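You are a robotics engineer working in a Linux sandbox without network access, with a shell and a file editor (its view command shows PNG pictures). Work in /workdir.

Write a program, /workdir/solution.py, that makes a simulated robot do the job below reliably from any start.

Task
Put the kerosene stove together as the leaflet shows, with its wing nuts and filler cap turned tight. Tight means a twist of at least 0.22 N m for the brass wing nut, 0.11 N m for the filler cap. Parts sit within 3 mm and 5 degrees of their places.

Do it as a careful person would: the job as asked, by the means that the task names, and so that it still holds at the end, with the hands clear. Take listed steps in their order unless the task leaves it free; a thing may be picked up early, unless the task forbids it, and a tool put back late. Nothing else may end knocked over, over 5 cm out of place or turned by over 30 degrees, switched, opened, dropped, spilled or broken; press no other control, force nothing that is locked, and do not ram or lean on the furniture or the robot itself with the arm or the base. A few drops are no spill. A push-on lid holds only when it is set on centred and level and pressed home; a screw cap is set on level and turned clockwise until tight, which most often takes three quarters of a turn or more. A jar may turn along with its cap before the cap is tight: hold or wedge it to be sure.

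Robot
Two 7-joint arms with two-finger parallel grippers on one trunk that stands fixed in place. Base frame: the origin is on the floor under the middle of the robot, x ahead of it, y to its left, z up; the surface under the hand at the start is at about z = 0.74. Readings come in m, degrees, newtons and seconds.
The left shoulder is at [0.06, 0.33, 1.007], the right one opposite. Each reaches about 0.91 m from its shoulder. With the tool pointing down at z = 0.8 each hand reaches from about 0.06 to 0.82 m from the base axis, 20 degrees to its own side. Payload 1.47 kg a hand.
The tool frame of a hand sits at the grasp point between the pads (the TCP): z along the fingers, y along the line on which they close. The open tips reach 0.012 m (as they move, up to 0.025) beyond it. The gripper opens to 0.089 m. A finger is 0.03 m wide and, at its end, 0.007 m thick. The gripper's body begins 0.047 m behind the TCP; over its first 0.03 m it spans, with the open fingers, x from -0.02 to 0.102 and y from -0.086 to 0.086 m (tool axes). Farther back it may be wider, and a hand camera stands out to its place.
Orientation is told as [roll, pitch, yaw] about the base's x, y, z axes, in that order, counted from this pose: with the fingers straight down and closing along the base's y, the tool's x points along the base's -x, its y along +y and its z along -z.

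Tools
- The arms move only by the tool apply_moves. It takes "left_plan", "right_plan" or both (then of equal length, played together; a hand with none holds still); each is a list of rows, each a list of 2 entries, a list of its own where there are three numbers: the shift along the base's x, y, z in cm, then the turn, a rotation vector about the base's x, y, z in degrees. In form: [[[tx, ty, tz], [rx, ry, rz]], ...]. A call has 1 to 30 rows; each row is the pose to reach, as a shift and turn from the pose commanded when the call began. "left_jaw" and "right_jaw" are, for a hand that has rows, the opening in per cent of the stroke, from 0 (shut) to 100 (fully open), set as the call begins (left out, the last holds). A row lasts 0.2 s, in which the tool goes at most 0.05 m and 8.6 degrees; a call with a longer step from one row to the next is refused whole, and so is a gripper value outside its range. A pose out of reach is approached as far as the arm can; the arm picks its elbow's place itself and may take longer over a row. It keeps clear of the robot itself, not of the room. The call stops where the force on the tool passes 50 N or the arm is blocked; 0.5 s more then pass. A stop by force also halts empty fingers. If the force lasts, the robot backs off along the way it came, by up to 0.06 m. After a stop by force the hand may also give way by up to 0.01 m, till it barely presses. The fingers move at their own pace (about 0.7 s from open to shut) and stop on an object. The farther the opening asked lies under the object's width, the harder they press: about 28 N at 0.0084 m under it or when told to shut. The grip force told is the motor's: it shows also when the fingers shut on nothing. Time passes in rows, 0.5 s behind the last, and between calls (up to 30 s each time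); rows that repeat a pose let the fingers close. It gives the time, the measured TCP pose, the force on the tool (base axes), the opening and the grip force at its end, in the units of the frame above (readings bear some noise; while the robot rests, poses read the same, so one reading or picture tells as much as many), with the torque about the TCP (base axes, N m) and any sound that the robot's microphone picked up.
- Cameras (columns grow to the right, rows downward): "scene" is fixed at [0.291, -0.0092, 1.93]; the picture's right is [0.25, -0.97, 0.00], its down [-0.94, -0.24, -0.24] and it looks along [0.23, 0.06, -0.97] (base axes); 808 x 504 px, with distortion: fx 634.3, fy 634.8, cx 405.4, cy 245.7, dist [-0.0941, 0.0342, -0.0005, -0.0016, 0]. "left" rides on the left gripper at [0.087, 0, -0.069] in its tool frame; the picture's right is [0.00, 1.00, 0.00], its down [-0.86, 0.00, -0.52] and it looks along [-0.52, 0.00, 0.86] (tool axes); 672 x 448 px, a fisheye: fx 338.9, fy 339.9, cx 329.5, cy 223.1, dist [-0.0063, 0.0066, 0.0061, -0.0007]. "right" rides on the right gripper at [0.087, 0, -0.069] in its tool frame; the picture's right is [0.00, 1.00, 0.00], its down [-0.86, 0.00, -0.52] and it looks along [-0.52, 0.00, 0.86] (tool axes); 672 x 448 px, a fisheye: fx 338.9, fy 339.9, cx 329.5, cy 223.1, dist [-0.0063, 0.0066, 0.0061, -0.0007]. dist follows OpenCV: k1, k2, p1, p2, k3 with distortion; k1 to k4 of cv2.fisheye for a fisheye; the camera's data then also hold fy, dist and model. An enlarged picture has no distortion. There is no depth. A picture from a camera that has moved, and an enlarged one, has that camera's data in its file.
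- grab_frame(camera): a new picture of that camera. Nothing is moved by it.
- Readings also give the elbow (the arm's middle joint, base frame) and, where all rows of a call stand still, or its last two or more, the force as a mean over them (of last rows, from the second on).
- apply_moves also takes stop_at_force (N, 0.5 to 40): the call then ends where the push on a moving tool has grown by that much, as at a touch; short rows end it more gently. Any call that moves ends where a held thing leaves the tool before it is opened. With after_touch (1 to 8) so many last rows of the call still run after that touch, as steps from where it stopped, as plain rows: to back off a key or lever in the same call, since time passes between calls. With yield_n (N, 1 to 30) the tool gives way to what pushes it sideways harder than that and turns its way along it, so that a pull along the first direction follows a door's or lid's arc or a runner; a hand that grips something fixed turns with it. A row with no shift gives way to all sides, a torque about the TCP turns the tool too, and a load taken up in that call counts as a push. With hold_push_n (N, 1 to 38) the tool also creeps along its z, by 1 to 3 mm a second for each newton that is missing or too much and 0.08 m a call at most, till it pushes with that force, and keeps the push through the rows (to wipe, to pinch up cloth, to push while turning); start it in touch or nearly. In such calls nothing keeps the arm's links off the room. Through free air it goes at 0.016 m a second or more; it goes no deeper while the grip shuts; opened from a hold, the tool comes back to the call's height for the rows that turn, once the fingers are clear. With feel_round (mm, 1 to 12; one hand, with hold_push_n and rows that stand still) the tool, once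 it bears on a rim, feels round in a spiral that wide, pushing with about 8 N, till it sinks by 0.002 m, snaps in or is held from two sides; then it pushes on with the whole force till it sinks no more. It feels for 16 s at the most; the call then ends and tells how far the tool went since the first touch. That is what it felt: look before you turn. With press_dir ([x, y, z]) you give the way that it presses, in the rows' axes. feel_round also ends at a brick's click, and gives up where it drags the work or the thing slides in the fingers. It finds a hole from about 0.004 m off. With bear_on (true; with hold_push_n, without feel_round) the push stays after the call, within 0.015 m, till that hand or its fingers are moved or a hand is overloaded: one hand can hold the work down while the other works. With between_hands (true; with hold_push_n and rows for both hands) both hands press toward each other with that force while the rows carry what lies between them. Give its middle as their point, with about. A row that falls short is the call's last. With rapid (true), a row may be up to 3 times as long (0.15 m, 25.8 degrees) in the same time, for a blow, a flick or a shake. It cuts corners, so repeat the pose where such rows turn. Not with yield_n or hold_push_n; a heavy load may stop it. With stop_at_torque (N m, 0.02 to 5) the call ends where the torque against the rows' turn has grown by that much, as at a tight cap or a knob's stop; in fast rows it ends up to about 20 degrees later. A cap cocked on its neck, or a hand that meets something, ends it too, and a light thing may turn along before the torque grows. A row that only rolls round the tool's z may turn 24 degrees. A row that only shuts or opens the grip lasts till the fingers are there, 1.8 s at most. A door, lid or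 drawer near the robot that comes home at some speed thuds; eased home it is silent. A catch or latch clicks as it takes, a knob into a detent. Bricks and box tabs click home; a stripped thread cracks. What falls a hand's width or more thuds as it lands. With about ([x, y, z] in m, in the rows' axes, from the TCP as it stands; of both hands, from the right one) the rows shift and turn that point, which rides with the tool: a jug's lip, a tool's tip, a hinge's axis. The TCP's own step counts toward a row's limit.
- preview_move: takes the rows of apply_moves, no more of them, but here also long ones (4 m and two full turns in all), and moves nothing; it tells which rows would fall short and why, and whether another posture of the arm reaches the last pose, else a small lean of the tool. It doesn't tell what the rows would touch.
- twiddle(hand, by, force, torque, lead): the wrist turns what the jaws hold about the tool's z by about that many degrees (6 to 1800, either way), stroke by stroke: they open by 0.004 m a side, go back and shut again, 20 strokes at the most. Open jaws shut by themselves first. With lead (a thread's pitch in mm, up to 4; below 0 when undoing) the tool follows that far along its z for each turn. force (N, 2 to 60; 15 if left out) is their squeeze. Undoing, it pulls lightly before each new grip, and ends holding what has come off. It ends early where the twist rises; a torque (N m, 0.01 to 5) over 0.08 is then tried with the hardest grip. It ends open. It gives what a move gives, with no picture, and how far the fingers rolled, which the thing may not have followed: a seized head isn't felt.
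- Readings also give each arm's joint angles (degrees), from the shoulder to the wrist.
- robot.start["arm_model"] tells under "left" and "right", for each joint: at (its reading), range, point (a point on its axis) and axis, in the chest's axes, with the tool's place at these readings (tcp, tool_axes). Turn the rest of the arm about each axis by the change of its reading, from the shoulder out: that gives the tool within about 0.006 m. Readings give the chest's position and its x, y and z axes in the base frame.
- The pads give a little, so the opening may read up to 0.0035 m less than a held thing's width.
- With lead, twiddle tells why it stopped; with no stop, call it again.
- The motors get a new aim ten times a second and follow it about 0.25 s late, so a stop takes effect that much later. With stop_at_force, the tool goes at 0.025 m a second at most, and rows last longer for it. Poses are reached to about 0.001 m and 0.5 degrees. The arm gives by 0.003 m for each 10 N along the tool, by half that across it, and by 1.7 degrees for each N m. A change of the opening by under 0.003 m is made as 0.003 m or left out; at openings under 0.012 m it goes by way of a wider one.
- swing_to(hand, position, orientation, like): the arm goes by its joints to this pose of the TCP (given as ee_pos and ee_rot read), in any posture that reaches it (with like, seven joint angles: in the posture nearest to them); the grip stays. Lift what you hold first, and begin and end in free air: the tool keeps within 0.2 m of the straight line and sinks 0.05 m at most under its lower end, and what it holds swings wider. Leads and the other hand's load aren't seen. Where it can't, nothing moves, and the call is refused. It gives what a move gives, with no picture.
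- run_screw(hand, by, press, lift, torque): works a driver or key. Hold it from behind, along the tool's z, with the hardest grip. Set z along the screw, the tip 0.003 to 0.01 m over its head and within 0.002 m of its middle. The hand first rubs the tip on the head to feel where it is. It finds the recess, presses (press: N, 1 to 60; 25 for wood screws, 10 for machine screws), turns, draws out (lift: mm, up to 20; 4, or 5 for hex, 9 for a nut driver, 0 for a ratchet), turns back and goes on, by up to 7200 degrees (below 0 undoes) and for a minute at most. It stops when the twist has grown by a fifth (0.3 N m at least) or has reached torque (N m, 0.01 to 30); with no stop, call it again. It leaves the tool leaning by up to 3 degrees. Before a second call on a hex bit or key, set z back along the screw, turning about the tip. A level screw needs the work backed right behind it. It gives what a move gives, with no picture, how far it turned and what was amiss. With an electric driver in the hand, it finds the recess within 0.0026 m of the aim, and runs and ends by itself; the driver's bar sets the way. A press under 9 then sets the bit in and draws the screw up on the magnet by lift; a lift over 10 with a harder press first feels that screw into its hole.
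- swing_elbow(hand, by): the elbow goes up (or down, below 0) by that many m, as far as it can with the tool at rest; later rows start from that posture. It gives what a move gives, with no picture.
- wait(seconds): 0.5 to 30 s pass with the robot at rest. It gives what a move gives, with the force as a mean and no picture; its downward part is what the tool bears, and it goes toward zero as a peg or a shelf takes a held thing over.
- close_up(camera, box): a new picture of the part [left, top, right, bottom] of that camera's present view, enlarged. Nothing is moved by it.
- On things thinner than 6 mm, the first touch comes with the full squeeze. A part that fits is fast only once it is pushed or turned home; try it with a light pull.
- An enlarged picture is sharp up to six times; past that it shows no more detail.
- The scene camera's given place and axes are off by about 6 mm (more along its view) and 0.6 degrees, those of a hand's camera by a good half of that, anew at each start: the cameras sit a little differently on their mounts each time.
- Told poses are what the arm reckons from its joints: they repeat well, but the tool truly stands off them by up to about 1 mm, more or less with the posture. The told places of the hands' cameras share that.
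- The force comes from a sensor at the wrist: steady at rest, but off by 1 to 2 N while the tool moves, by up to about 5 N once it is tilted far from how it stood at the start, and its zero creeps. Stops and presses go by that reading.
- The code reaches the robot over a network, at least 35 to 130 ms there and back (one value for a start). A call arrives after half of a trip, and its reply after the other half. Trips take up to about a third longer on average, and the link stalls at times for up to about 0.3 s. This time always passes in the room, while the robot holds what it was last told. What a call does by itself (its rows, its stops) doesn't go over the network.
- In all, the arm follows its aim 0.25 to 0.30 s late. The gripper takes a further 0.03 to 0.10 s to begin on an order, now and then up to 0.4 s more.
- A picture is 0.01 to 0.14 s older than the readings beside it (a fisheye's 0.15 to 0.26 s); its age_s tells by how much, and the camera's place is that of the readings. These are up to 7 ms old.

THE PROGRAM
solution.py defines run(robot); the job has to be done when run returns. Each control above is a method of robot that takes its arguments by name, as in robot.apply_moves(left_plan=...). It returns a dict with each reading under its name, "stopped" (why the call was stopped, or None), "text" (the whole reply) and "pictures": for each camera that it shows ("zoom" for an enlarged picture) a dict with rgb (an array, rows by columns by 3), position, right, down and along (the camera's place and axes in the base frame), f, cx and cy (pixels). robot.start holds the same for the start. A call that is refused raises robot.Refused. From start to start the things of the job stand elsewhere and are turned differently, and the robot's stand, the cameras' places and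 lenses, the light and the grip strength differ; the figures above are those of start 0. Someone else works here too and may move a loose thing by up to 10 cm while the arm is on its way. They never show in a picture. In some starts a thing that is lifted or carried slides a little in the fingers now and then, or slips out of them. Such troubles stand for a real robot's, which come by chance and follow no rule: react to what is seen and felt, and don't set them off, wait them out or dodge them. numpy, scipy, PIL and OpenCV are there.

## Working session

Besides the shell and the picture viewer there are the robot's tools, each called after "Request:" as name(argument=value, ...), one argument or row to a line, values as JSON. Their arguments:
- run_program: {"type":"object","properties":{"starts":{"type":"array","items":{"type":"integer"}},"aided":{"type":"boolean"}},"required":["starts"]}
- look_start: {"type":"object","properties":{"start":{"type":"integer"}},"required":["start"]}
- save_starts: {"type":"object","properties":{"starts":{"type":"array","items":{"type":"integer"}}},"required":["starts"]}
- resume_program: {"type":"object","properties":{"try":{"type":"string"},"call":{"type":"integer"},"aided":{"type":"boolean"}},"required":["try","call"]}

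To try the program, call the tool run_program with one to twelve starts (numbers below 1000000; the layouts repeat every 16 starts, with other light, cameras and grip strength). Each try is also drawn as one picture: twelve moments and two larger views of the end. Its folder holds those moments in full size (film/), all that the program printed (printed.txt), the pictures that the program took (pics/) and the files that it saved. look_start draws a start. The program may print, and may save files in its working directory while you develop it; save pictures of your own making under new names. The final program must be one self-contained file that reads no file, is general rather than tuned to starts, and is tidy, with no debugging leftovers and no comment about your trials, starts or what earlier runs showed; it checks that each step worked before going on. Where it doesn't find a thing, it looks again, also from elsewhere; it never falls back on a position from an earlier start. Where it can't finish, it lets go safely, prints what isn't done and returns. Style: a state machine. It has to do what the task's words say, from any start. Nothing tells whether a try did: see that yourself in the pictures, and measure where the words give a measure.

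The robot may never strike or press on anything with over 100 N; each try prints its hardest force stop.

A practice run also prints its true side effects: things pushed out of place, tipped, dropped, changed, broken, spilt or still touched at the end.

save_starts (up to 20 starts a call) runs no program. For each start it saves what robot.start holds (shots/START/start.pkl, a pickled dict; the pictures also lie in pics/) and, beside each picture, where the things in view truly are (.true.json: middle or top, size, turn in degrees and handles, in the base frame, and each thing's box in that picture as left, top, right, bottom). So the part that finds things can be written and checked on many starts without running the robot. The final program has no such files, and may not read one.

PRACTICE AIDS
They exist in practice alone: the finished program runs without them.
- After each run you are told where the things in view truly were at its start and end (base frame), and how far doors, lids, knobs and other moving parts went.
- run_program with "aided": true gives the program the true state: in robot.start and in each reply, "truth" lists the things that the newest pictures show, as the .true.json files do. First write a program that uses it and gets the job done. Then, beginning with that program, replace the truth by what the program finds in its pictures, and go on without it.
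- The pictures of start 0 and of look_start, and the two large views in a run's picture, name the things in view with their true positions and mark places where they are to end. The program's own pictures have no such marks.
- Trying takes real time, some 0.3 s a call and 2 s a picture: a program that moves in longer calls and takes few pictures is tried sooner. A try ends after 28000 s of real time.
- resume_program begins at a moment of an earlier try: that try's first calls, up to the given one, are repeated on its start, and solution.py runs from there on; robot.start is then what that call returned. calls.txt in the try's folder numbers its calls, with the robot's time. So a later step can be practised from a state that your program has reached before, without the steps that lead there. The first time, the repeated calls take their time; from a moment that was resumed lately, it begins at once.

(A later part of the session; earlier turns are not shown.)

Request:
run_program(
  starts=[64,65,66,67,68,69,70,71,72,73,74,75],
)

```text
start 64: the program ran to its end; ended at 1371 s after 694 calls; force stops 0; side effects: none; picture: runs/042_start64/film.png
truly, at the start (base frame, m): stove tank middle [0.564, 0.181, 0.845], turned -74.0 degrees; stove wick middle [0.374, 0.5, 0.778], turned -93.0 degrees; stove wick middle [0.372, 0.468, 0.778], turned -93.0 degrees; stove wick middle [0.371, 0.436, 0.778], turned -93.0 degrees; stove wick middle [0.369, 0.404, 0.778], turned -93.0 degrees; stove wick middle [0.367, 0.372, 0.778], turned -93.0 degrees; stove wick middle [0.366, 0.34, 0.778], turned -93.0 degrees; fuel dipstick middle [0.347, 0.597, 0.746], turned -128.0 degrees; narrow flame sleeve middle [0.434, -0.197, 0.774], turned -118.0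 degrees; flame spreader middle [0.531, -0.257, 0.754], turned 176.0 degrees; wide flame sleeve middle [0.506, -0.381, 0.779], turned 106.0 degrees; stove chimney middle [0.384, -0.048, 0.782], turned -88.0 degrees; stove top plate middle [0.564, 0.492, 0.746], turned 102.0 degrees; pan ring middle [0.605, -0.1, 0.76], turned -84.0 degrees; brass wing nut middle [0.391, 0.222, 0.749], turned -73.0 degrees; brass wing nut middle [0.366, 0.089, 0.749], turned -141.0 degrees
truly, at the end (base frame, m): stove tank middle [0.564, 0.181, 0.845], turned -74.0 degrees; stove wick middle [0.573, 0.148, 0.83], turned -99.0 degrees; stove wick middle [0.597, 0.172, 0.83], turned 164.0 degrees; stove wick middle [0.531, 0.189, 0.83], turned -14.0 degrees; stove wick middle [0.54, 0.156, 0.83], turned 162.0 degrees; fuel dipstick middle [0.632, 0.115, 0.825], turned -179.0 degrees; narrow flame sleeve middle [0.563, 0.181, 0.872], turned 168.0 degrees; flame spreader middle [0.563, 0.182, 0.912], turned -63.0 degrees; wide flame sleeve middle [0.564, 0.179, 0.877], turned -75.0 degrees; stove chimney middle [0.564, 0.181, 0.88], turned 33.0 degrees; stove top plate middle [0.563, 0.179, 0.936], turned 46.0 degrees; pan ring middle [0.555, 0.176, 0.946], turned -164.0 degrees; brass wing nut middle [0.656, 0.207, 0.942], turned -3.0 degrees; brass wing nut middle [0.54, 0.087, 0.942], turned 31.0 degrees; brass wing nut middle [0.495, 0.247, 0.942], turned 101.0 degrees; filler cap middle [0.474, 0.155, 0.811], turned 109.0 degrees
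#86 Looking again for the wick.
#163 The dipstick stands elsewhere now.
#165 The rack stands elsewhere now.
#185 The rack stands elsewhere now.
#386 Setback: the fingers didn't close on the nut as they should.
#391 The nut stands elsewhere now.
#694 The stove is put together.

start 65: the program ran to its end; ended at 1497 s after 766 calls; force stops 0; side effects: none; picture: runs/042_start65/film.png
truly, at the start (base frame, m): stove tank middle [0.411, 0.009, 0.845], turned -88.0 degrees; stove wick middle [0.299, 0.357, 0.778], turned -89.0 degrees; stove wick middle [0.299, 0.325, 0.778], turned -89.0 degrees; stove wick middle [0.299, 0.293, 0.778], turned -89.0 degrees; stove wick middle [0.3, 0.261, 0.778], turned -89.0 degrees; stove wick middle [0.3, 0.229, 0.778], turned -89.0 degrees; stove wick middle [0.3, 0.197, 0.778], turned -89.0 degrees; fuel dipstick middle [0.233, 0.414, 0.746], turned -82.0 degrees; narrow flame sleeve middle [0.406, -0.406, 0.774], turned 67.0 degrees; flame spreader middle [0.501, -0.43, 0.754], turned 51.0 degrees; wide flame sleeve middle [0.284, -0.437, 0.779], turned -92.0 degrees; stove chimney middle [0.301, -0.273, 0.782], turned -112.0 degrees; stove top plate middle [0.553, 0.31, 0.746], turned -166.0 degrees; pan ring middle [0.518, -0.229, 0.76], turned -84.0 degrees; brass wing nut middle [0.301, 0.428, 0.749], turned -2.0 degrees; brass wing nut middle [0.243, 0.109, 0.749], turned -87.0 degrees
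truly, at the end (base frame, m): stove tank middle [0.41, 0.009, 0.845], turned -89.0 degrees; stove wick middle [0.439, 0.027, 0.83], turned -164.0 degrees; stove wick middle [0.409, 0.043, 0.83], turned -103.0 degrees; stove wick middle [0.381, -0.009, 0.83], turned 166.0 degrees; stove wick middle [0.411, -0.025, 0.83], turned -142.0 degrees; stove wick middle [0.44, -0.008, 0.83], turned -52.0 degrees; fuel dipstick middle [0.459, -0.072, 0.825], turned -103.0 degrees; narrow flame sleeve middle [0.41, 0.009, 0.872], turned -21.0 degrees; flame spreader middle [0.409, 0.01, 0.912], turned -158.0 degrees; wide flame sleeve middle [0.411, 0.009, 0.877], turned -164.0 degrees; stove chimney middle [0.411, 0.009, 0.88], turned 165.0 degrees; stove top plate middle [0.41, 0.007, 0.936], turned 151.0 degrees; pan ring middle [0.408, 0.0, 0.946], turned -107.0 degrees; brass wing nut middle [0.36, 0.091, 0.942], turned -82.0 degrees; brass wing nut middle [0.506, 0.011, 0.942], turned 150.0 degrees; brass wing nut middle [0.364, -0.075, 0.942], turned -165.0 degrees
#85 Looking again for the wick.
#92 Looking again for the wick.
#317 Setback: the fingers didn't close on the wide sleeve as they should.
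#321 The wide sleeve stands elsewhere now.
#328 Setback: the wide sleeve didn't come up with the hand.
#332 The wide sleeve stands elsewhere now.
#339 Setback: the wide sleeve didn't come up with the hand.
#344 The wide sleeve stands elsewhere now.
#369 Setback: the chimney didn't come up with the hand.
#374 The chimney stands elsewhere now.
#726 Setback: the nut jams before it is down.
#766 The stove is put together.

start 66: the program ran to its end; ended at 1302 s after 665 calls; force stops 0; side effects: none; picture: runs/042_start66/film.png
truly, at the start (base frame, m): stove tank middle [0.638, 0.077, 0.845], turned 178.0 degrees; stove wick middle [0.441, 0.343, 0.778], turned -89.0 degrees; stove wick middle [0.441, 0.311, 0.778], turned -89.0 degrees; stove wick middle [0.442, 0.279, 0.778], turned -89.0 degrees; stove wick middle [0.443, 0.247, 0.778], turned -89.0 degrees; stove wick middle [0.443, 0.215, 0.778], turned -89.0 degrees; stove wick middle [0.444, 0.183, 0.778], turned -89.0 degrees; fuel dipstick middle [0.36, 0.344, 0.745], turned 79.0 degrees; narrow flame sleeve middle [0.561, -0.472, 0.774], turned 175.0 degrees; flame spreader middle [0.66, -0.419, 0.754], turned 173.0 degrees; wide flame sleeve middle [0.469, -0.335, 0.779], turned 19.0 degrees; stove chimney middle [0.42, -0.188, 0.782], turned 166.0 degrees; stove top plate middle [0.71, 0.405, 0.746], turned -116.0 degrees; pan ring middle [0.651, -0.25, 0.76], turned 6.0 degrees; brass wing nut middle [0.409, 0.017, 0.749], turned 39.0 degrees; brass wing nut middle [0.483, 0.007, 0.749], turned -67.0 degrees
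truly, at the end (base frame, m): stove tank middle [0.627, 0.114, 0.845], turned -174.0 degrees; fuel dipstick middle [0.55, 0.058, 0.825], turned 119.0 degrees; narrow flame sleeve middle [0.627, 0.113, 0.872], turned -43.0 degrees; flame spreader middle [0.627, 0.113, 0.912], turned 136.0 degrees; wide flame sleeve middle [0.626, 0.114, 0.877], turned 10.0 degrees; stove chimney middle [0.627, 0.115, 0.88], turned -158.0 degrees; stove top plate middle [0.626, 0.114, 0.936], turned -173.0 degrees; pan ring middle [0.651, -0.25, 0.76], turned 6.0 degrees; brass wing nut middle [0.409, 0.017, 0.749], turned 39.0 degrees; brass wing nut middle [0.704, 0.17, 0.942], turned 20.0 degrees; brass wing nut middle [0.637, 0.018, 0.942], turned -103.0 degrees; filler cap middle [0.617, 0.206, 0.811], turned -45.0 degrees
#59 Setback: the tank wouldn't slide (it fell short).
#332 Setback: the fingers didn't close on the nut as they should.
#336 The nut stands elsewhere now.
#613 Setback: the nut turns without getting tight.
#620 Setback: the nut turns without getting tight.
#627 Setback: the nut turns without getting tight.
#634 Setback: the nut turns without getting tight.
#641 Setback: the nut turns without getting tight.
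#648 Setback: the nut turns without getting tight.
#655 Setback: the nut turns without getting tight.
#662 Setback: the nut turns without getting tight.
#665 Not done: nut, nut, pan ring.

start 67: the program ran to its end; ended at 886 s after 455 calls; force stops 0; side effects: none; picture: runs/042_start67/film.png
truly, at the start (base frame, m): stove tank middle [0.725, 0.15, 0.845], turned -90.0 degrees; stove wick middle [0.571, 0.518, 0.778], turned -80.0 degrees; stove wick middle [0.577, 0.487, 0.778], turned -80.0 degrees; stove wick middle [0.583, 0.455, 0.778], turned -80.0 degrees; stove wick middle [0.588, 0.424, 0.778], turned -80.0 degrees; stove wick middle [0.594, 0.392, 0.778], turned -80.0 degrees; stove wick middle [0.6, 0.361, 0.778], turned -80.0 degrees; fuel dipstick middle [0.707, 0.34, 0.746], turned -172.0 degrees; narrow flame sleeve middle [0.627, -0.342, 0.774], turned 107.0 degrees; flame spreader middle [0.779, -0.343, 0.754], turned 126.0 degrees; wide flame sleeve middle [0.614, -0.222, 0.779], turned 15.0 degrees; stove chimney middle [0.607, -0.067, 0.782], turned -82.0 degrees; stove top plate middle [0.787, 0.519, 0.746], turned -178.0 degrees; pan ring middle [0.814, -0.117, 0.76], turned -94.0 degrees; brass wing nut middle [0.84, 0.329, 0.749], turned -114.0 degrees; brass wing nut middle [0.558, 0.276, 0.749], turned -145.0 degrees
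truly, at the end (base frame, m): stove tank middle [0.617, 0.158, 0.845], turned -95.0 degrees; fuel dipstick middle [0.657, 0.073, 0.825], turned 166.0 degrees; narrow flame sleeve middle [0.618, 0.158, 0.872], turned 41.0 degrees; flame spreader middle [0.618, 0.158, 0.912], turned 136.0 degrees; wide flame sleeve middle [0.616, 0.158, 0.877], turned -3.0 degrees; stove chimney middle [0.618, 0.159, 0.88], turned 3.0 degrees; stove top plate middle [0.619, 0.158, 0.936], turned 25.0 degrees; pan ring middle [0.814, -0.117, 0.76], turned -94.0 degrees; brass wing nut middle [0.84, 0.329, 0.749], turned -114.0 degrees; brass wing nut middle [0.716, -0.19, 0.749], turned -150.0 degrees; brass wing nut middle [0.713, 0.15, 0.948], turned 175.0 degrees; filler cap middle [0.524, 0.166, 0.811], turned 13.0 degrees
#444 Setback: no hand has room to turn the nut.
#446 Setback: no hand has room to turn the nut.
#448 Setback: no hand has room to turn the nut.
#449 Setback: no hand has room to turn the nut.
#450 Setback: no hand has room to turn the nut.
#451 Setback: no hand has room to turn the nut.
#452 Setback: no hand has room to turn the nut.
#453 Setback: no hand has room to turn the nut.
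#455 Not done: nut, nut, nut, pan ring.

start 68: the program ran to its end; ended at 1341 s after 704 calls; force stops 0; side effects: none; picture: runs/042_start68/film.png
truly, at the start (base frame, m): stove tank middle [0.498, 0.05, 0.845], turned -94.0 degrees; stove wick middle [0.341, 0.406, 0.778], turned -88.0 degrees; stove wick middle [0.342, 0.374, 0.778], turned -88.0 degrees; stove wick middle [0.343, 0.342, 0.778], turned -88.0 degrees; stove wick middle [0.344, 0.31, 0.778], turned -88.0 degrees; stove wick middle [0.345, 0.278, 0.778], turned -88.0 degrees; stove wick middle [0.346, 0.246, 0.778], turned -88.0 degrees; fuel dipstick middle [0.312, 0.467, 0.746], turned 71.0 degrees; narrow flame sleeve middle [0.463, -0.431, 0.774], turned 41.0 degrees; flame spreader middle [0.551, -0.403, 0.754], turned 112.0 degrees; wide flame sleeve middle [0.342, -0.399, 0.779], turned 42.0 degrees; stove chimney middle [0.335, -0.161, 0.782], turned -95.0 degrees; stove top plate middle [0.583, 0.352, 0.746], turned -77.0 degrees; pan ring middle [0.552, -0.216, 0.76], turned -95.0 degrees; brass wing nut middle [0.409, 0.457, 0.749], turned -62.0 degrees; brass wing nut middle [0.33, 0.099, 0.749], turned 156.0 degrees
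truly, at the end (base frame, m): stove tank middle [0.498, 0.05, 0.845], turned -94.0 degrees; stove wick middle [0.496, 0.016, 0.83], turned 54.0 degrees; stove wick middle [0.527, 0.031, 0.83], turned -34.0 degrees; stove wick middle [0.529, 0.065, 0.83], turned 26.0 degrees; stove wick middle [0.5, 0.084, 0.83], turned -96.0 degrees; stove wick middle [0.47, 0.069, 0.83], turned 101.0 degrees; fuel dipstick middle [0.54, -0.035, 0.825], turned 177.0 degrees; narrow flame sleeve middle [0.497, 0.051, 0.872], turned -52.0 degrees; flame spreader middle [0.498, 0.051, 0.912], turned -143.0 degrees; wide flame sleeve middle [0.498, 0.049, 0.877], turned -170.0 degrees; stove chimney middle [0.498, 0.05, 0.88], turned 21.0 degrees; stove top plate middle [0.498, 0.048, 0.936], turned 27.0 degrees; pan ring middle [0.505, 0.044, 0.946], turned -39.0 degrees; brass wing nut middle [0.456, 0.136, 0.942], turned -78.0 degrees; brass wing nut middle [0.594, 0.044, 0.942], turned 160.0 degrees; brass wing nut middle [0.445, -0.03, 0.942], turned -141.0 degrees
#321 Setback: the fingers didn't close on the chimney as they should.
#327 The chimney stands elsewhere now.
#704 The stove is put together.

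start 69: the program ran to its end; ended at 1343 s after 693 calls; force stops 0; side effects: none; picture: runs/042_start69/film.png
truly, at the start (base frame, m): stove tank middle [0.482, 0.057, 0.845], turned -90.0 degrees; stove wick middle [0.335, 0.479, 0.778], turned -82.0 degrees; stove wick middle [0.34, 0.448, 0.778], turned -82.0 degrees; stove wick middle [0.344, 0.416, 0.778], turned -82.0 degrees; stove wick middle [0.348, 0.384, 0.778], turned -82.0 degrees; stove wick middle [0.353, 0.353, 0.778], turned -82.0 degrees; stove wick middle [0.357, 0.321, 0.778], turned -82.0 degrees; fuel dipstick middle [0.324, 0.311, 0.746], turned -170.0 degrees; narrow flame sleeve middle [0.439, -0.412, 0.774], turned -22.0 degrees; flame spreader middle [0.544, -0.424, 0.754], turned 110.0 degrees; wide flame sleeve middle [0.324, -0.384, 0.779], turned -16.0 degrees; stove chimney middle [0.342, -0.165, 0.782], turned -92.0 degrees; stove top plate middle [0.551, 0.331, 0.746], turned 93.0 degrees; pan ring middle [0.548, -0.226, 0.76], turned -102.0 degrees; brass wing nut middle [0.283, 0.193, 0.749], turned -19.0 degrees; brass wing nut middle [0.318, -0.029, 0.749], turned 110.0 degrees
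truly, at the end (base frame, m): stove tank middle [0.482, 0.057, 0.845], turned -90.0 degrees; stove wick middle [0.512, 0.074, 0.83], turned 31.0 degrees; stove wick middle [0.482, 0.091, 0.83], turned -91.0 degrees; stove wick middle [0.452, 0.074, 0.83], turned 150.0 degrees; stove wick middle [0.453, 0.04, 0.83], turned 167.0 degrees; fuel dipstick middle [0.529, -0.025, 0.825], turned 103.0 degrees; narrow flame sleeve middle [0.482, 0.056, 0.872], turned -66.0 degrees; flame spreader middle [0.482, 0.056, 0.912], turned 64.0 degrees; wide flame sleeve middle [0.482, 0.057, 0.877], turned -31.0 degrees; stove chimney middle [0.482, 0.057, 0.88], turned 58.0 degrees; stove top plate middle [0.481, 0.058, 0.936], turned 150.0 degrees; pan ring middle [0.478, 0.066, 0.946], turned 108.0 degrees; brass wing nut middle [0.434, -0.026, 0.942], turned -139.0 degrees; brass wing nut middle [0.434, 0.14, 0.942], turned -82.0 degrees; brass wing nut middle [0.578, 0.057, 0.942], turned 162.0 degrees; filler cap middle [0.389, 0.057, 0.811], turned 1.0 degrees
#693 The stove is put together.

start 70: the program ran to its end; ended at 1077 s after 517 calls; force stops 0; side effects: none; picture: runs/042_start70/film.png
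truly, at the start (base frame, m): stove tank middle [0.59, 0.129, 0.845], turned -90.0 degrees; stove wick middle [0.426, 0.47, 0.778], turned -94.0 degrees; stove wick middle [0.423, 0.438, 0.778], turned -94.0 degrees; stove wick middle [0.421, 0.406, 0.778], turned -94.0 degrees; stove wick middle [0.418, 0.374, 0.778], turned -94.0 degrees; stove wick middle [0.416, 0.342, 0.778], turned -94.0 degrees; stove wick middle [0.413, 0.311, 0.778], turned -94.0 degrees; fuel dipstick middle [0.455, 0.435, 0.746], turned 164.0 degrees; narrow flame sleeve middle [0.543, -0.365, 0.774], turned -111.0 degrees; flame spreader middle [0.698, -0.393, 0.754], turned -163.0 degrees; wide flame sleeve middle [0.465, -0.256, 0.779], turned -78.0 degrees; stove chimney middle [0.432, -0.109, 0.782], turned -85.0 degrees; stove top plate middle [0.66, 0.447, 0.746], turned -114.0 degrees; pan ring middle [0.656, -0.182, 0.76], turned -101.0 degrees; brass wing nut middle [0.41, 0.198, 0.749], turned -52.0 degrees; brass wing nut middle [0.39, 0.122, 0.749], turned 37.0 degrees
truly, at the end (base frame, m): stove tank middle [0.59, 0.129, 0.845], turned -90.0 degrees; stove wick middle [0.59, 0.163, 0.83], turned -60.0 degrees; fuel dipstick middle [0.637, 0.047, 0.825], turned 135.0 degrees; narrow flame sleeve middle [0.59, 0.128, 0.872], turned 21.0 degrees; flame spreader middle [0.591, 0.128, 0.912], turned -28.0 degrees; wide flame sleeve middle [0.59, 0.128, 0.877], turned -122.0 degrees; stove chimney middle [0.589, 0.129, 0.88], turned -54.0 degrees; stove top plate middle [0.591, 0.128, 0.936], turned -90.0 degrees; pan ring middle [0.656, -0.182, 0.76], turned -101.0 degrees; brass wing nut middle [0.41, 0.198, 0.749], turned -52.0 degrees; brass wing nut middle [0.388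, -0.124, 0.746], turned -44.0 degrees; brass wing nut middle [0.396, -0.032, 0.749], turned 150.0 degrees; filler cap middle [0.497, 0.129, 0.811], turned -100.0 degrees; wick block middle [0.405, 0.363, 0.755], turned -85.0 degrees
#51 The dipstick stands elsewhere now.
#70 The dipstick stands elsewhere now.
#301 Setback: the left hand was stopped on its way (stopped in row 6 (left hand): the held thing left the tool; the commanded pose is now the measured one).
#370 Setback: the right hand was stopped on its way (stopped in row 10 (right hand): the held thing left the tool; the commanded pose is now the measured one).
#410 Setback: the nut isn't where it was.
#423 Setback: the nut isn't where it was.
#436 Setback: the nut isn't where it was.
#450 Setback: the nut isn't where it was.
#465 Setback: the nut isn't where it was.
#479 Setback: the nut isn't where it was.
#492 Setback: the nut isn't where it was.
#505 Setback: the nut isn't where it was.
#517 Not done: nut, nut, nut, pan ring.

start 71: the program ran to its end; ended at 670 s after 357 calls; force stops 0; side effects: none; picture: runs/042_start71/film.png
truly, at the start (base frame, m): stove tank middle [0.625, 0.05, 0.845], turned -90.0 degrees; stove wick middle [0.503, 0.401, 0.778], turned -91.0 degrees; stove wick middle [0.502, 0.369, 0.778], turned -91.0 degrees; stove wick middle [0.502, 0.337, 0.778], turned -91.0 degrees; stove wick middle [0.501, 0.305, 0.778], turned -91.0 degrees; stove wick middle [0.5, 0.273, 0.778], turned -91.0 degrees; stove wick middle [0.499, 0.241, 0.778], turned -91.0 degrees; fuel dipstick middle [0.424, 0.472, 0.746], turned -138.0 degrees; narrow flame sleeve middle [0.773, -0.458, 0.774], turned 50.0 degrees; flame spreader middle [0.593, -0.445, 0.754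], turned -96.0 degrees; wide flame sleeve middle [0.515, -0.323, 0.779], turned 160.0 degrees; stove chimney middle [0.503, -0.15, 0.782], turned -90.0 degrees; stove top plate middle [0.698, 0.352, 0.746], turned 163.0 degrees; pan ring middle [0.705, -0.215, 0.76], turned -80.0 degrees; brass wing nut middle [0.428, 0.177, 0.749], turned 95.0 degrees; brass wing nut middle [0.473, 0.127, 0.749], turned -39.0 degrees
truly, at the end (base frame, m): stove tank middle [0.564, 0.052, 0.845], turned -93.0 degrees; stove wick middle [0.562, 0.018, 0.83], turned -81.0 degrees; stove wick middle [0.592, 0.033, 0.83], turned -3.0 degrees; stove wick middle [0.594, 0.068, 0.83], turned -153.0 degrees; stove wick middle [0.566, 0.087, 0.83], turned -94.0 degrees; stove wick middle [0.535, 0.071, 0.83], turned 147.0 degrees; stove wick middle [0.533, 0.037, 0.83], turned 27.0 degrees; fuel dipstick middle [0.606, -0.032, 0.825], turned 132.0 degrees; narrow flame sleeve middle [0.641, -0.352, 0.774], turned 113.0 degrees; flame spreader middle [0.593, -0.445, 0.754], turned -96.0 degrees; wide flame sleeve middle [0.515, -0.323, 0.779], turned 160.0 degrees; stove chimney middle [0.503, -0.15, 0.782], turned -90.0 degrees; stove top plate middle [0.698, 0.352, 0.746], turned 163.0 degrees; pan ring middle [0.705, -0.215, 0.76], turned -80.0 degrees; brass wing nut middle [0.428, 0.177, 0.749], turned 95.0 degrees; brass wing nut middle [0.421, 0.254, 0.749], turned -120.0 degrees
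#70 Setback: the fingers didn't close on the nut as they should.
#74 The nut stands elsewhere now.
#144 Setback: the left hand was stopped on its way (it fell short).
#147 Setback: the left hand was stopped on its way (it fell short).
#150 Setback: the left hand was stopped on its way (it fell short).
#331 Setback: the right hand was stopped on its way (it fell short).
#333 Setback: the right hand was stopped on its way (it fell short).
#335 Setback: the right hand was stopped on its way (it fell short).
#337 Setback: the right hand was stopped on its way (it fell short).
#339 Setback: the right hand was stopped on its way (it fell short).
#341 Setback: the right hand was stopped on its way (it fell short).
#343 Setback: the right hand was stopped on its way (it fell short).
#345 Setback: the right hand was stopped on its way (it fell short).
#347 Setback: the right hand was stopped on its way (it fell short).
#349 Setback: the right hand was stopped on its way (it fell short).
#351 Setback: the right hand was stopped on its way (it fell short).
#357 Not done: narrow sleeve, spreader, wide sleeve, chimney, plate, nut, nut, nut, pan ring.

start 72: the program ran to its end; ended at 1422 s after 743 calls; force stops 0; side effects: none; picture: runs/042_start72/film.png
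truly, at the start (base frame, m): stove tank middle [0.505, 0.015, 0.845], turned -89.0 degrees; stove wick middle [0.376, 0.421, 0.778], turned -81.0 degrees; stove wick middle [0.381, 0.39, 0.778], turned -81.0 degrees; stove wick middle [0.385, 0.358, 0.778], turned -81.0 degrees; stove wick middle [0.39, 0.327, 0.778], turned -81.0 degrees; stove wick middle [0.395, 0.295, 0.778], turned -81.0 degrees; stove wick middle [0.4, 0.263, 0.778], turned -81.0 degrees; fuel dipstick middle [0.332, 0.453, 0.746], turned 117.0 degrees; narrow flame sleeve middle [0.397, -0.494, 0.774], turned -129.0 degrees; flame spreader middle [0.617, -0.436, 0.754], turned -27.0 degrees; wide flame sleeve middle [0.408, -0.353, 0.779], turned -80.0 degrees; stove chimney middle [0.386, -0.186, 0.782], turned -89.0 degrees; stove top plate middle [0.617, 0.37, 0.746], turned -119.0 degrees; pan ring middle [0.594, -0.24, 0.76], turned -98.0 degrees; brass wing nut middle [0.342, -0.086, 0.749], turned -64.0 degrees; brass wing nut middle [0.314, 0.25, 0.749], turned 94.0 degrees
truly, at the end (base frame, m): stove tank middle [0.505, 0.015, 0.845], turned -89.0 degrees; stove wick middle [0.535, 0.032, 0.83], turned 30.0 degrees; stove wick middle [0.505, 0.048, 0.83], turned 92.0 degrees; stove wick middle [0.475, 0.032, 0.83], turned 160.0 degrees; stove wick middle [0.476, -0.003, 0.83], turned 31.0 degrees; fuel dipstick middle [0.553, -0.067, 0.825], turned 136.0 degrees; narrow flame sleeve middle [0.505, 0.014, 0.872], turned -113.0 degrees; flame spreader middle [0.506, 0.014, 0.912], turned 108.0 degrees; wide flame sleeve middle [0.506, 0.015, 0.877], turned -61.0 degrees; stove chimney middle [0.505, 0.014, 0.88], turned -135.0 degrees; stove top plate middle [0.505, 0.013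, 0.936], turned 151.0 degrees; pan ring middle [0.503, 0.022, 0.946], turned 109.0 degrees; brass wing nut middle [0.601, 0.016, 0.942], turned -16.0 degrees; brass wing nut middle [0.456, 0.097, 0.942], turned -77.0 degrees; brass wing nut middle [0.458, -0.069, 0.942], turned 128.0 degrees; filler cap middle [0.412, 0.014, 0.811], turned 24.0 degrees
#377 The rack stands elsewhere now.
#496 The rack stands elsewhere now.
#592 Looking again for the nut.
#624 The tank stands elsewhere now.
#743 The stove is put together.

start 73: the program ran to its end; ended at 1371 s after 702 calls; force stops 0; side effects: none; picture: runs/042_start73/film.png
truly, at the start (base frame, m): stove tank middle [0.575, 0.2, 0.845], turned -90.0 degrees; stove wick middle [0.406, 0.577, 0.778], turned -86.0 degrees; stove wick middle [0.408, 0.545, 0.778], turned -86.0 degrees; stove wick middle [0.41, 0.513, 0.778], turned -86.0 degrees; stove wick middle [0.412, 0.481, 0.778], turned -86.0 degrees; stove wick middle [0.414, 0.449, 0.778], turned -86.0 degrees; stove wick middle [0.416, 0.417, 0.778], turned -86.0 degrees; fuel dipstick middle [0.477, 0.528, 0.746], turned 81.0 degrees; narrow flame sleeve middle [0.517, -0.271, 0.774], turned 130.0 degrees; flame spreader middle [0.645, -0.268, 0.754], turned 37.0 degrees; wide flame sleeve middle [0.398, -0.212, 0.779], turned 161.0 degrees; stove chimney middle [0.457, -0.006, 0.782], turned -85.0 degrees; stove top plate middle [0.68, 0.489, 0.746], turned -25.0 degrees; pan ring middle [0.65, -0.073, 0.76], turned -80.0 degrees; brass wing nut middle [0.419, 0.255, 0.749], turned 142.0 degrees; brass wing nut middle [0.498, -0.202, 0.749], turned 154.0 degrees
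truly, at the end (base frame, m): stove tank middle [0.575, 0.2, 0.845], turned -90.0 degrees; stove wick middle [0.575, 0.166, 0.83], turned -91.0 degrees; stove wick middle [0.605, 0.183, 0.83], turned 149.0 degrees; stove wick middle [0.604, 0.217, 0.83], turned -151.0 degrees; stove wick middle [0.546, 0.183, 0.83], turned -146.0 degrees; fuel dipstick middle [0.622, 0.118, 0.825], turned 136.0 degrees; narrow flame sleeve middle [0.574, 0.2, 0.872], turned -95.0 degrees; flame spreader middle [0.574, 0.201, 0.912], turned 172.0 degrees; wide flame sleeve middle [0.575, 0.201, 0.877], turned 87.0 degrees; stove chimney middle [0.575, 0.2, 0.88], turned -69.0 degrees; stove top plate middle [0.574, 0.2, 0.936], turned 30.0 degrees; pan ring middle [0.571, 0.191, 0.946], turned -107.0 degrees; brass wing nut middle [0.671, 0.2, 0.942], turned -16.0 degrees; brass wing nut middle [0.527, 0.117, 0.942], turned -159.0 degrees; brass wing nut middle [0.527, 0.283, 0.942], turned -79.0 degrees; filler cap middle [0.482, 0.2, 0.811], turned 140.0 degrees
#702 The stove is put together.

start 74: the program ran to its end; ended at 867 s after 472 calls; force stops 0; side effects: none; picture: runs/042_start74/film.png
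truly, at the start (base frame, m): stove tank middle [0.564, 0.116, 0.845], turned -97.0 degrees; stove wick middle [0.362, 0.513, 0.778], turned -85.0 degrees; stove wick middle [0.364, 0.481, 0.778], turned -85.0 degrees; stove wick middle [0.367, 0.449, 0.778], turned -85.0 degrees; stove wick middle [0.369, 0.417, 0.778], turned -85.0 degrees; stove wick middle [0.372, 0.385, 0.778], turned -85.0 degrees; stove wick middle [0.374, 0.353, 0.778], turned -85.0 degrees; fuel dipstick middle [0.318, -0.029, 0.746], turned -74.0 degrees; narrow flame sleeve middle [0.593, -0.286, 0.774], turned 74.0 degrees; flame spreader middle [0.447, -0.374, 0.754], turned 18.0 degrees; wide flame sleeve middle [0.386, -0.229, 0.779], turned 103.0 degrees; stove chimney middle [0.408, -0.094, 0.782], turned -178.0 degrees; stove top plate middle [0.595, 0.439, 0.746], turned 95.0 degrees; pan ring middle [0.601, -0.128, 0.76], turned -85.0 degrees; brass wing nut middle [0.36, 0.247, 0.749], turned -164.0 degrees; brass wing nut middle [0.356, 0.197, 0.749], turned -23.0 degrees
truly, at the end (base frame, m): stove tank middle [0.564, 0.116, 0.845], turned -97.0 degrees; stove wick middle [0.56, 0.082, 0.83], turned 67.0 degrees; stove wick middle [0.591, 0.096, 0.83], turned 173.0 degrees; stove wick middle [0.595, 0.13, 0.83], turned 180.0 degrees; stove wick middle [0.568, 0.15, 0.83], turned 83.0 degrees; stove wick middle [0.537, 0.136, 0.83], turned -52.0 degrees; stove wick middle [0.532, 0.103, 0.83], turned 127.0 degrees; fuel dipstick middle [0.601, 0.029, 0.825], turned 137.0 degrees; narrow flame sleeve middle [0.549, -0.273, 0.766], turned 72.0 degrees; flame spreader middle [0.447, -0.374, 0.754], turned 18.0 degrees; wide flame sleeve middle [0.386, -0.229, 0.779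], turned 103.0 degrees; stove chimney middle [0.408, -0.094, 0.782], turned -178.0 degrees; stove top plate middle [0.595, 0.439, 0.746], turned 95.0 degrees; pan ring middle [0.601, -0.128, 0.76], turned -85.0 degrees; brass wing nut middle [0.36, 0.247, 0.749], turned -164.0 degrees; brass wing nut middle [0.356, 0.197, 0.749], turned -23.0 degrees
#263 Setback: the narrow sleeve didn't come up with the hand.
#267 The narrow sleeve stands elsewhere now.
#270 Setback: the narrow sleeve isn't where it was.
#311 Looking again for the narrow sleeve.
#340 Looking again for the narrow sleeve.
#368 Looking again for the narrow sleeve.
#393 Looking again for the narrow sleeve.
#420 Looking again for the narrow sleeve.
#445 Looking again for the narrow sleeve.
#472 Not done: narrow sleeve, spreader, wide sleeve, chimney, plate, nut, nut, nut, pan ring.

start 75: the program ran to its end; ended at 534 s after 287 calls; force stops 0; side effects: none; picture: runs/042_start75/film.png
truly, at the start (base frame, m): stove tank middle [0.714, 0.162, 0.845], turned -89.0 degrees; stove wick middle [0.561, 0.54, 0.778], turned -94.0 degrees; stove wick middle [0.559, 0.508, 0.778], turned -94.0 degrees; stove wick middle [0.557, 0.476, 0.778], turned -94.0 degrees; stove wick middle [0.554, 0.444, 0.778], turned -94.0 degrees; stove wick middle [0.552, 0.413, 0.778], turned -94.0 degrees; stove wick middle [0.55, 0.381, 0.778], turned -94.0 degrees; fuel dipstick middle [0.513, 0.387, 0.746], turned -9.0 degrees; narrow flame sleeve middle [0.635, -0.354, 0.774], turned -13.0 degrees; flame spreader middle [0.773, -0.327, 0.754], turned -127.0 degrees; wide flame sleeve middle [0.589, -0.206, 0.779], turned -80.0 degrees; stove chimney middle [0.619, -0.06, 0.782], turned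 -93.0 degrees; stove top plate middle [0.755, 0.42, 0.746], turned -90.0 degrees; pan ring middle [0.814, -0.156, 0.76], turned -93.0 degrees; brass wing nut middle [0.682, 0.583, 0.749], turned -80.0 degrees; brass wing nut middle [0.559, 0.249, 0.749], turned 36.0 degrees
truly, at the end (base frame, m): stove tank middle [0.619, 0.164, 0.845], turned -88.0 degrees; stove wick middle [0.619, 0.131, 0.83], turned -88.0 degrees; stove wick middle [0.648, 0.148, 0.83], turned 137.0 degrees; stove wick middle [0.647, 0.182, 0.83], turned -149.0 degrees; stove wick middle [0.617, 0.198, 0.83], turned -89.0 degrees; stove wick middle [0.588, 0.18, 0.83], turned 137.0 degrees; stove wick middle [0.59, 0.146, 0.83], turned -149.0 degrees; fuel dipstick middle [0.668, 0.084, 0.826], turned 167.0 degrees; narrow flame sleeve middle [0.635, -0.354, 0.774], turned -13.0 degrees; flame spreader middle [0.773, -0.327, 0.754], turned -127.0 degrees; wide flame sleeve middle [0.589, -0.206, 0.779], turned -80.0 degrees; stove chimney middle [0.619, -0.06, 0.782], turned -93.0 degrees; stove top plate middle [0.755, 0.42, 0.746], turned -90.0 degrees; pan ring middle [0.814, -0.156, 0.76], turned -93.0 degrees; brass wing nut middle [0.682, 0.583, 0.749], turned -80.0 degrees; brass wing nut middle [0.689, -0.266, 0.749], turned 90.0 degrees
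#262 Setback: the right hand was stopped on its way (it fell short).
#264 Setback: the right hand was stopped on its way (it fell short).
#266 Setback: the right hand was stopped on its way (it fell short).
#268 Setback: the right hand was stopped on its way (it fell short).
#270 Setback: the right hand was stopped on its way (it fell short).
#272 Setback: the right hand was stopped on its way (it fell short).
#274 Setback: the right hand was stopped on its way (it fell short).
#276 Setback: the right hand was stopped on its way (it fell short).
#278 Setback: the right hand was stopped on its way (it fell short).
#280 Setback: the right hand was stopped on its way (it fell short).
#282 Setback: the right hand was stopped on its way (it fell short).
#283 Setback: the right hand was stopped on its way (it fell short).
#287 Setback: the right hand was stopped on its way (it fell short).
#287 Not done: cap, narrow sleeve, spreader, wide sleeve, chimney, plate, nut, nut, nut, pan ring.
```

```bash
cd /workdir; for d in runs/042_*; do [ -d $d/kept ] || cp -al $d/pics $d/kept; done; df -h . | tail -1; cat dev/seg.sh; dev/seg.sh 042_start75 248 268 230
```

```text
/dev/vda        252G  4.5G   77G   6% /
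#!/bin/bash
# seg.sh dir from to [width]: log between call numbers
awk -v a=$2 -v b=$3 '/^#[0-9]+ /{n=substr($1,2)+0} n>=a&&n<=b' /workdir/runs/$1/log.txt | sed -E 's/ *\| q .*//; s/ +/ /g; s/-0\.0+([, ])/0\1/g; s/([ ,RFTdrs])0\.0+([, ])/\10\2/g' | grep -vE "${X:-^$}" | cut -c1-${4:-140}
#248 t473 l4 force=4 P658.3,64.6,850.3 R0.3,52.2,-118.1 F-2.0,-1.1,-0.1 T0.07,-0.18,-0.17 w14.4/19
== release dipstick real 686
#249 t474 l1 jaw=25.8 P658.3,64.6,850.3 R0.3,52.2,-118.1 F-2.0,-0.9,0 T0.09,-0.19,-0.17 w22.8/0
#250 t476 l4 P658.1,64.5,892.1 R0.3,52.2,-118.1 F-1.8,-0.5,0.1 T0.04,-0.16,-0.17 w22.8/0
== check dipstick real 689
 fit look_at_guide tank M(0.91,10) d0,0.1,0 r0,0,0 s0.0
 fit shows_seated dipstick M(1.00,73) d0.2,-0.1,-0.5 r-0.3,-0.4,0 s-0.1
>> Done: dipstick.
== plan cap real 690
 errand cap right seat 8.3 0,-20,0 -> 0,-20,-13 cpu 2
== fetch cap real 692
#252 t482 l20 P347.3,445.3,1159.6 R0.2,0.1,-158.0 F-0.8,-0.7,0.1 T0.12,-0.12,-0.01 w22.8/0
#253 t487 lswing_to P347.6,446.3,1159.9 R0.3,0,-158.0 F-0.5,-0.6,0.2 T0.10,-0.07,-0.01 w22.8/0
#254 t492 r25 jaw=49.4 P538.9,-19.4,1160.4 R-0.1,-19.9,-4.6 F0.7,-0.7,1.1 T0.11,0.16,0.01 w44.5/0
#255 t495 r9 jaw=49.4 P536.8,-6.0,865.4 R0,-20.1,-0.1 F0.2,-0.9,1.2 T0.12,0.11,0.03 w44.5/0
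 fit review tank M(0.59,332) d0.8,1.4,0.1 r0,0.0,0.2 s0.2
 fit review chimney M(0.80,186) d-0.5,-0.6,0 r0,0.0,0 s-0.1
 fit review cap M(0.79,76) d-0.3,0.9,0 r0,0.0,0 s-1.4
 find_near fetch cap M(0.82,80) d-0.2,1.6,0 r0,0,0.0 s0.4
== pick cap real 709
#258 t496 r1 P537.2,-4.7,865.5 R0,-20.1,-0.2 F0.4,-0.4,0.8 T0.05,0.11,0 w44.5/0
#259 t500 r19 force=4 P537.0,-4.0,769.6 R0,-20.1,-0.2 F0.3,-0.7,1.2 T0.10,0.11,0.02 w44.5/0
#260 t502 r1 jaw=0 P537.4,-4.2,770.9 R0,-20.1,-0.2 F0.2,-0.4,1.1 T0.05,0.10,0 w30.8/19
#261 t504 r7 P536.7,-4.4,865.4 R0,-20.1,-0.2 F0.5,-0.4,0.6 T0.05,0.13,0.01 w30.8/20
== aim cap real 716
#262 t506 r9 P534.8,86.7,1007.2 R0,-20.6,-7.7 F0.4,-0.9,1.0 T0.13,0.14,0.03 w30.8/20
>> Setback: the right hand was stopped on its way (it fell short).
== recover cap real 719
#263 t507 r5 P535.9,84.5,1015.2 R0.5,-20.2,-8.4 F0.3,-0.8,0.9 T0.13,0.11,0.02 w30.8/20
#264 t508 r29 P536.4,83.5,1022.4 R0.5,-20.2,-8.4 F0.3,-0.9,0.9 T0.13,0.11,0.03 w30.8/20
>> Setback: the right hand was stopped on its way (it fell short).
== recover cap real 721
#265 t509 r5 P537.1,82.8,1027.4 R0.8,-20.6,-8.5 F0.7,-1.1,1.2 T0.17,0.18,0.04 w30.8/20
#266 t509 r29 P537.7,81.8,1032.3 R0.8,-20.6,-9.0 F0.4,-0.7,0.9 T0.10,0.12,0.02 w30.8/20
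>> Setback: the right hand was stopped on its way (it fell short).
== recover cap real 723
#267 t510 r5 P538.7,80.6,1037.5 R0.9,-20.6,-9.0 F0.6,-0.5,0.9 T0.07,0.15,0 w30.8/20
#268 t511 r29 P539.0,79.7,1043.0 R1.3,-20.3,-9.1 F0.6,-0.8,1.0 T0.11,0.15,0.03 w30.8/20
>> Setback: the right hand was stopped on its way (it fell short).
== recover cap real 725
```

```bash
cd /workdir; dev/seg.sh 042_start71 136 156 230; dev/seg.sh 042_start71 308 336 230
```

```text
#136 t310 l4 P592.7,33.8,933.5 R0.4,0.3,146.6 F0.1,-0.3,-0.6 T0.05,0.02,0 w8.0/28
 fit look_at_load wick M(0.85,71) d0.4,0.2,0.1 r-0.3,0,0 s0.1
 fit look_at_guide tank M(0.89,456) d-0.8,-0.5,-0.1 r0,0,0 s-0.3
== insert wick real 477
#138 t311 l1 P592.1,33.5,918.8 R-0.1,0.3,146.6 F-0.5,-0.5,-0.2 T0.06,-0.06,0 w8.0/28
#139 t313 l7 force=4 P592.2,33.8,906.6 R-0.1,0.3,146.6 F-0.2,0.1,-0.6 T-0.02,-0.03,0.01 w8.0/28
#140 t314 l6 force=4 P591.9,33.2,880.8 R-0.1,0.3,146.6 F0.8,-0.2,-0.5 T0.03,0.13,0.01 w8.0/28
== release wick real 483
#141 t315 l1 jaw=18 P591.9,33.3,880.7 R-0.1,0.2,146.6 F0.6,-0.1,-0.4 T0.02,0.10,0.01 w15.7/0
#142 t317 l4 P591.9,34.0,933.6 R-0.1,0.3,146.6 F0.1,-0.5,-0.3 T0.07,0.02,0 w15.7/0
== check wick real 485
 fit look_at_guide tank M(0.86,145) d-0.1,-0.1,0 r0,0,0 s-0.1
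 fit shows_seated wick M(1.00,53) d-0.2,-0.3,0 r-0.2,0.1,0 s-0.1
>> Done: wick.
== plan wick real 486
 errand wick left seat 0.8 -0,-0,88 -> 0,0,-153 cpu 1
== fetch wick real 488
#144 t319 l19 P591.6,33.8,1085.1 R-0.1,0.3,146.4 F0.4,-0.2,-1.2 T0.05,0.06,0 w15.7/0
>> Setback: the left hand was stopped on its way (it fell short).
== recover wick real 490
#145 t320 l1 jaw=28.9 P591.3,33.9,1085.0 R-0.1,0.3,146.5 F0.1,0,-0.7 T-0.01,0.02,0.01 w25.6/0
#146 t321 l3 P591.6,34.5,1087.4 R-0.1,0.3,146.5 F-0.2,-0.5,-0.7 T0.08,-0.02,0 w25.6/0
== plan wick real 491
 errand wick left seat 1.1 -0,0,118 -> 0,0,-153 cpu 0
== fetch wick real 492
#147 t322 l15 P590.6,36.4,1092.2 R0,0.6,146.5 F0.1,0,-0.1 T0.01,0.03,0.01 w25.6/0
>> Setback: the left hand was stopped on its way (it fell short).
== recover wick real 493
#148 t323 l1 jaw=40 P590.6,36.3,1092.4 R0,0.6,147.0 F0,-0.3,-0.1 T0.04,0.01,0.01 w35.5/0
#149 t324 l3 P590.4,36.6,1095.0 R0,0.7,147.0 F0.1,-0.1,-0.2 T0.02,0.02,0 w35.5/0
== plan wick real 494
 errand wick left seat 1.4 0,0,-122 -> 0,0,-153 cpu 0
== fetch wick real 494
#150 t326 l15 P589.2,38.7,1101.0 R0,0.7,147.0 F0.5,-0.5,-0.3 T0.06,0.08,0.01 w35.5/0
>> Setback: the left hand was stopped on its way (it fell short).
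== recover wick real 496
#151 t326 l1 jaw=51.1 P589.1,38.8,1100.9 R0.1,1.1,146.9 F0.3,0,-0.9 T-0.01,0.04,0 w45.4/0
#152 t327 l3 P588.8,39.2,1103.5 R0.1,1.2,146.9 F0.5,-0.2,-0.5 T0.02,0.07,0.01 w45.4/0
== plan wick real 497
 errand wick left seat 1.7 0,0,-92 -> 0,0,-153 cpu 0
== fetch wick real 497
#153 t328 l15 P587.4,40.6,1107.3 R0.1,1.2,146.9 F0,0.1,-0.7 T-0.01,0,0.00 w45.4/0
#154 t333 lswing_to P347.2,446.1,1159.8 R-0.1,0.1,-158.1 F0.5,0.1,-0.7 T-0.01,0.07,0.01 w45.4/0
#155 t337 l16 jaw=24.7 P501.7,337.4,913.5 R0.2,0,-91.6 F0.2,0,-0.1 T0,0.02,0.01 w21.8/0
 fit review plate M(0.69,358) d-1.6,0.6,0 r0,0,0.4 s0.2
 fit review rack M(0.88,211) d-0.1,0.1,0 r0,0,-0.1 s-0.2
 fit review nut M(0.89,147) d1.2,1.2,0 r0,0,-0.6 s-1.3
 find_near fetch wick M(0.97,58) d0.5,-0.2,0 r0,0,0 s0.2
== pick wick real 507
#308 t595 l30 torque=0.12 P470.6,57.4,830.4 R-0.4,-0.1,-152.3 F-0.5,-0.1,-0.3 T0.09,-0.03,-0.10 w30.7/28 the torque grew by the amo
#309 t597 l3 P470.5,57.4,830.4 R-0.4,-0.1,-153.8 F-1.5,1.3,0.3 T0.35,0.21,0.11 w30.7/28
#310 t598 l3 P470.5,57.4,830.4 R-0.3,-0.1,-155.4 F-2.1,2.0,0.3 T0.22,0.15,0.09 w30.7/28
#311 t599 l3 P470.5,57.4,830.4 R-0.3,-0.1,-156.8 F-2.1,1.6,0.4 T0.30,0.14,0.10 w30.7/28
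#312 t600 l3 P470.5,57.5,830.4 R-0.2,-0.1,-158.2 F-2.2,1.4,0 T0.31,0.11,0.12 w30.7/27
#313 t601 l3 P470.5,57.5,830.4 R-0.2,-0.2,-159.9 F-2.0,1.5,0.3 T0.28,0.16,0.15 w30.7/28
#314 t603 l3 P470.5,57.5,830.4 R-0.2,-0.2,-161.5 F-2.3,1.8,0.4 T0.21,0.08,0.16 w30.7/28
#315 t604 l3 P470.5,57.5,830.4 R-0.2,-0.2,-163.1 F-2.6,2.0,0.7 T0.20,0.08,0.18 w30.7/28
#316 t605 l3 P470.5,57.5,830.4 R-0.2,-0.2,-164.7 F-2.5,1.9,0.4 T0.19,0.14,0.14 w30.7/28
#317 t606 l3 P470.5,57.6,830.3 R-0.2,-0.2,-166.4 F-2.3,2.2,1.0 T0.21,0.11,0.15 w30.7/28
#318 t607 l3 P470.5,57.6,830.3 R-0.2,-0.2,-168.0 F-2.4,2.4,0.5 T0.21,0.09,0.19 w30.7/28
#319 t609 l3 P470.5,57.6,830.3 R-0.2,-0.2,-169.4 F-1.8,2.8,0.8 T0.17,0.22,0.14 w30.7/28
#320 t610 l3 P470.6,57.6,830.3 R-0.1,-0.1,-170.8 F-2.7,2.6,1.0 T0.14,0.08,0.39 w30.7/27
#321 t611 l1 jaw=47.2 P470.7,57.6,830.4 R-0.1,-0.1,-170.8 F0.2,-0.4,0 T0.07,0.03,0.02 w41.6/0
#322 t613 l4 P471.2,56.6,870.5 R-0.1,0,-171.3 F0,-0.5,-0.1 T0.06,0,0.01 w41.6/0
>> Done: cap.
== plan narrow sleeve real 901
 errand narrow sleeve right seat 3.0 -0,10,165 -> -0,10,147 cpu 0
== fetch narrow sleeve real 902
#323 t618 l20 P346.4,446.0,1159.7 R-0.1,0.1,-157.8 F0,-0.8,-0.5 T0.12,-0.01,0.01 w41.6/0
#324 t622 r17 jaw=78.7 P772.1,-458.7,904.4 R-0.2,10.1,164.9 F0.2,-0.4,0.2 T0.06,0.05,0.02 w69.4/0
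 fit review narrow sleeve M(0.88,142) d-0.6,0,0 r0,0,0.0 s-0.5
 find_near fetch narrow sleeve M(0.96,155) d-1.1,0.1,0 r0,0,0.0 s-0.2
== pick narrow sleeve real 911
#327 t623 r1 P770.6,-458.8,904.9 R-0.2,10.2,164.9 F0.6,-0.5,-0.2 T0.08,0.09,0.02 w69.4/0
#328 t627 r19 force=4 P770.7,-458.0,810.0 R-0.2,10.1,164.9 F0.5,-0.9,0.1 T0.12,0.09,0.03 w69.4/0
#329 t629 r1 jaw=0 P770.7,-457.9,810.1 R-0.2,10.2,164.9 F0.5,-0.5,0 T0.07,0.08,0.02 w51.8/28
#330 t631 r7 P770.3,-457.9,905.0 R-0.2,10.2,164.9 F0.8,-0.2,-0.3 T0.04,0.13,0 w51.8/28
== aim narrow sleeve real 919
#331 t635 r19 P619.8,-18.2,1044.9 R-0.3,10.2,149.6 F0.1,0,0.0 T0.02,0.04,0.01 w51.8/28
>> Setback: the right hand was stopped on its way (it fell short).
== recover narrow sleeve real 924
#332 t636 r5 P618.9,-18.8,1048.5 R-0.4,10.2,149.6 F0.4,-0.3,-0.1 T0.04,0.07,0 w51.8/28
#333 t636 r17 P619.1,-19.0,1050.4 R-0.4,10.2,149.6 F0.2,-0.6,-0.2 T0.08,0.04,0.01 w51.8/28
>> Setback: the right hand was stopped on its way (it fell short).
== recover narrow sleeve real 926
#334 t637 r5 P618.9,-19.6,1052.8 R-0.4,10.2,149.6 F0.6,-0.5,-0.1 T0.08,0.12,0 w51.8/28
#335 t638 r17 P618.3,-20.1,1055.7 R-0.9,10.4,149.5 F0.5,-0.2,0.1 T0.03,0.10,0 w51.8/28
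>> Setback: the right hand was stopped on its way (it fell short).
== recover narrow sleeve real 928
#336 t639 r5 P619.2,-20.9,1058.4 R-0.9,10.4,149.5 F0.6,0,0.1 T0,0.12,0 w51.8/28
```

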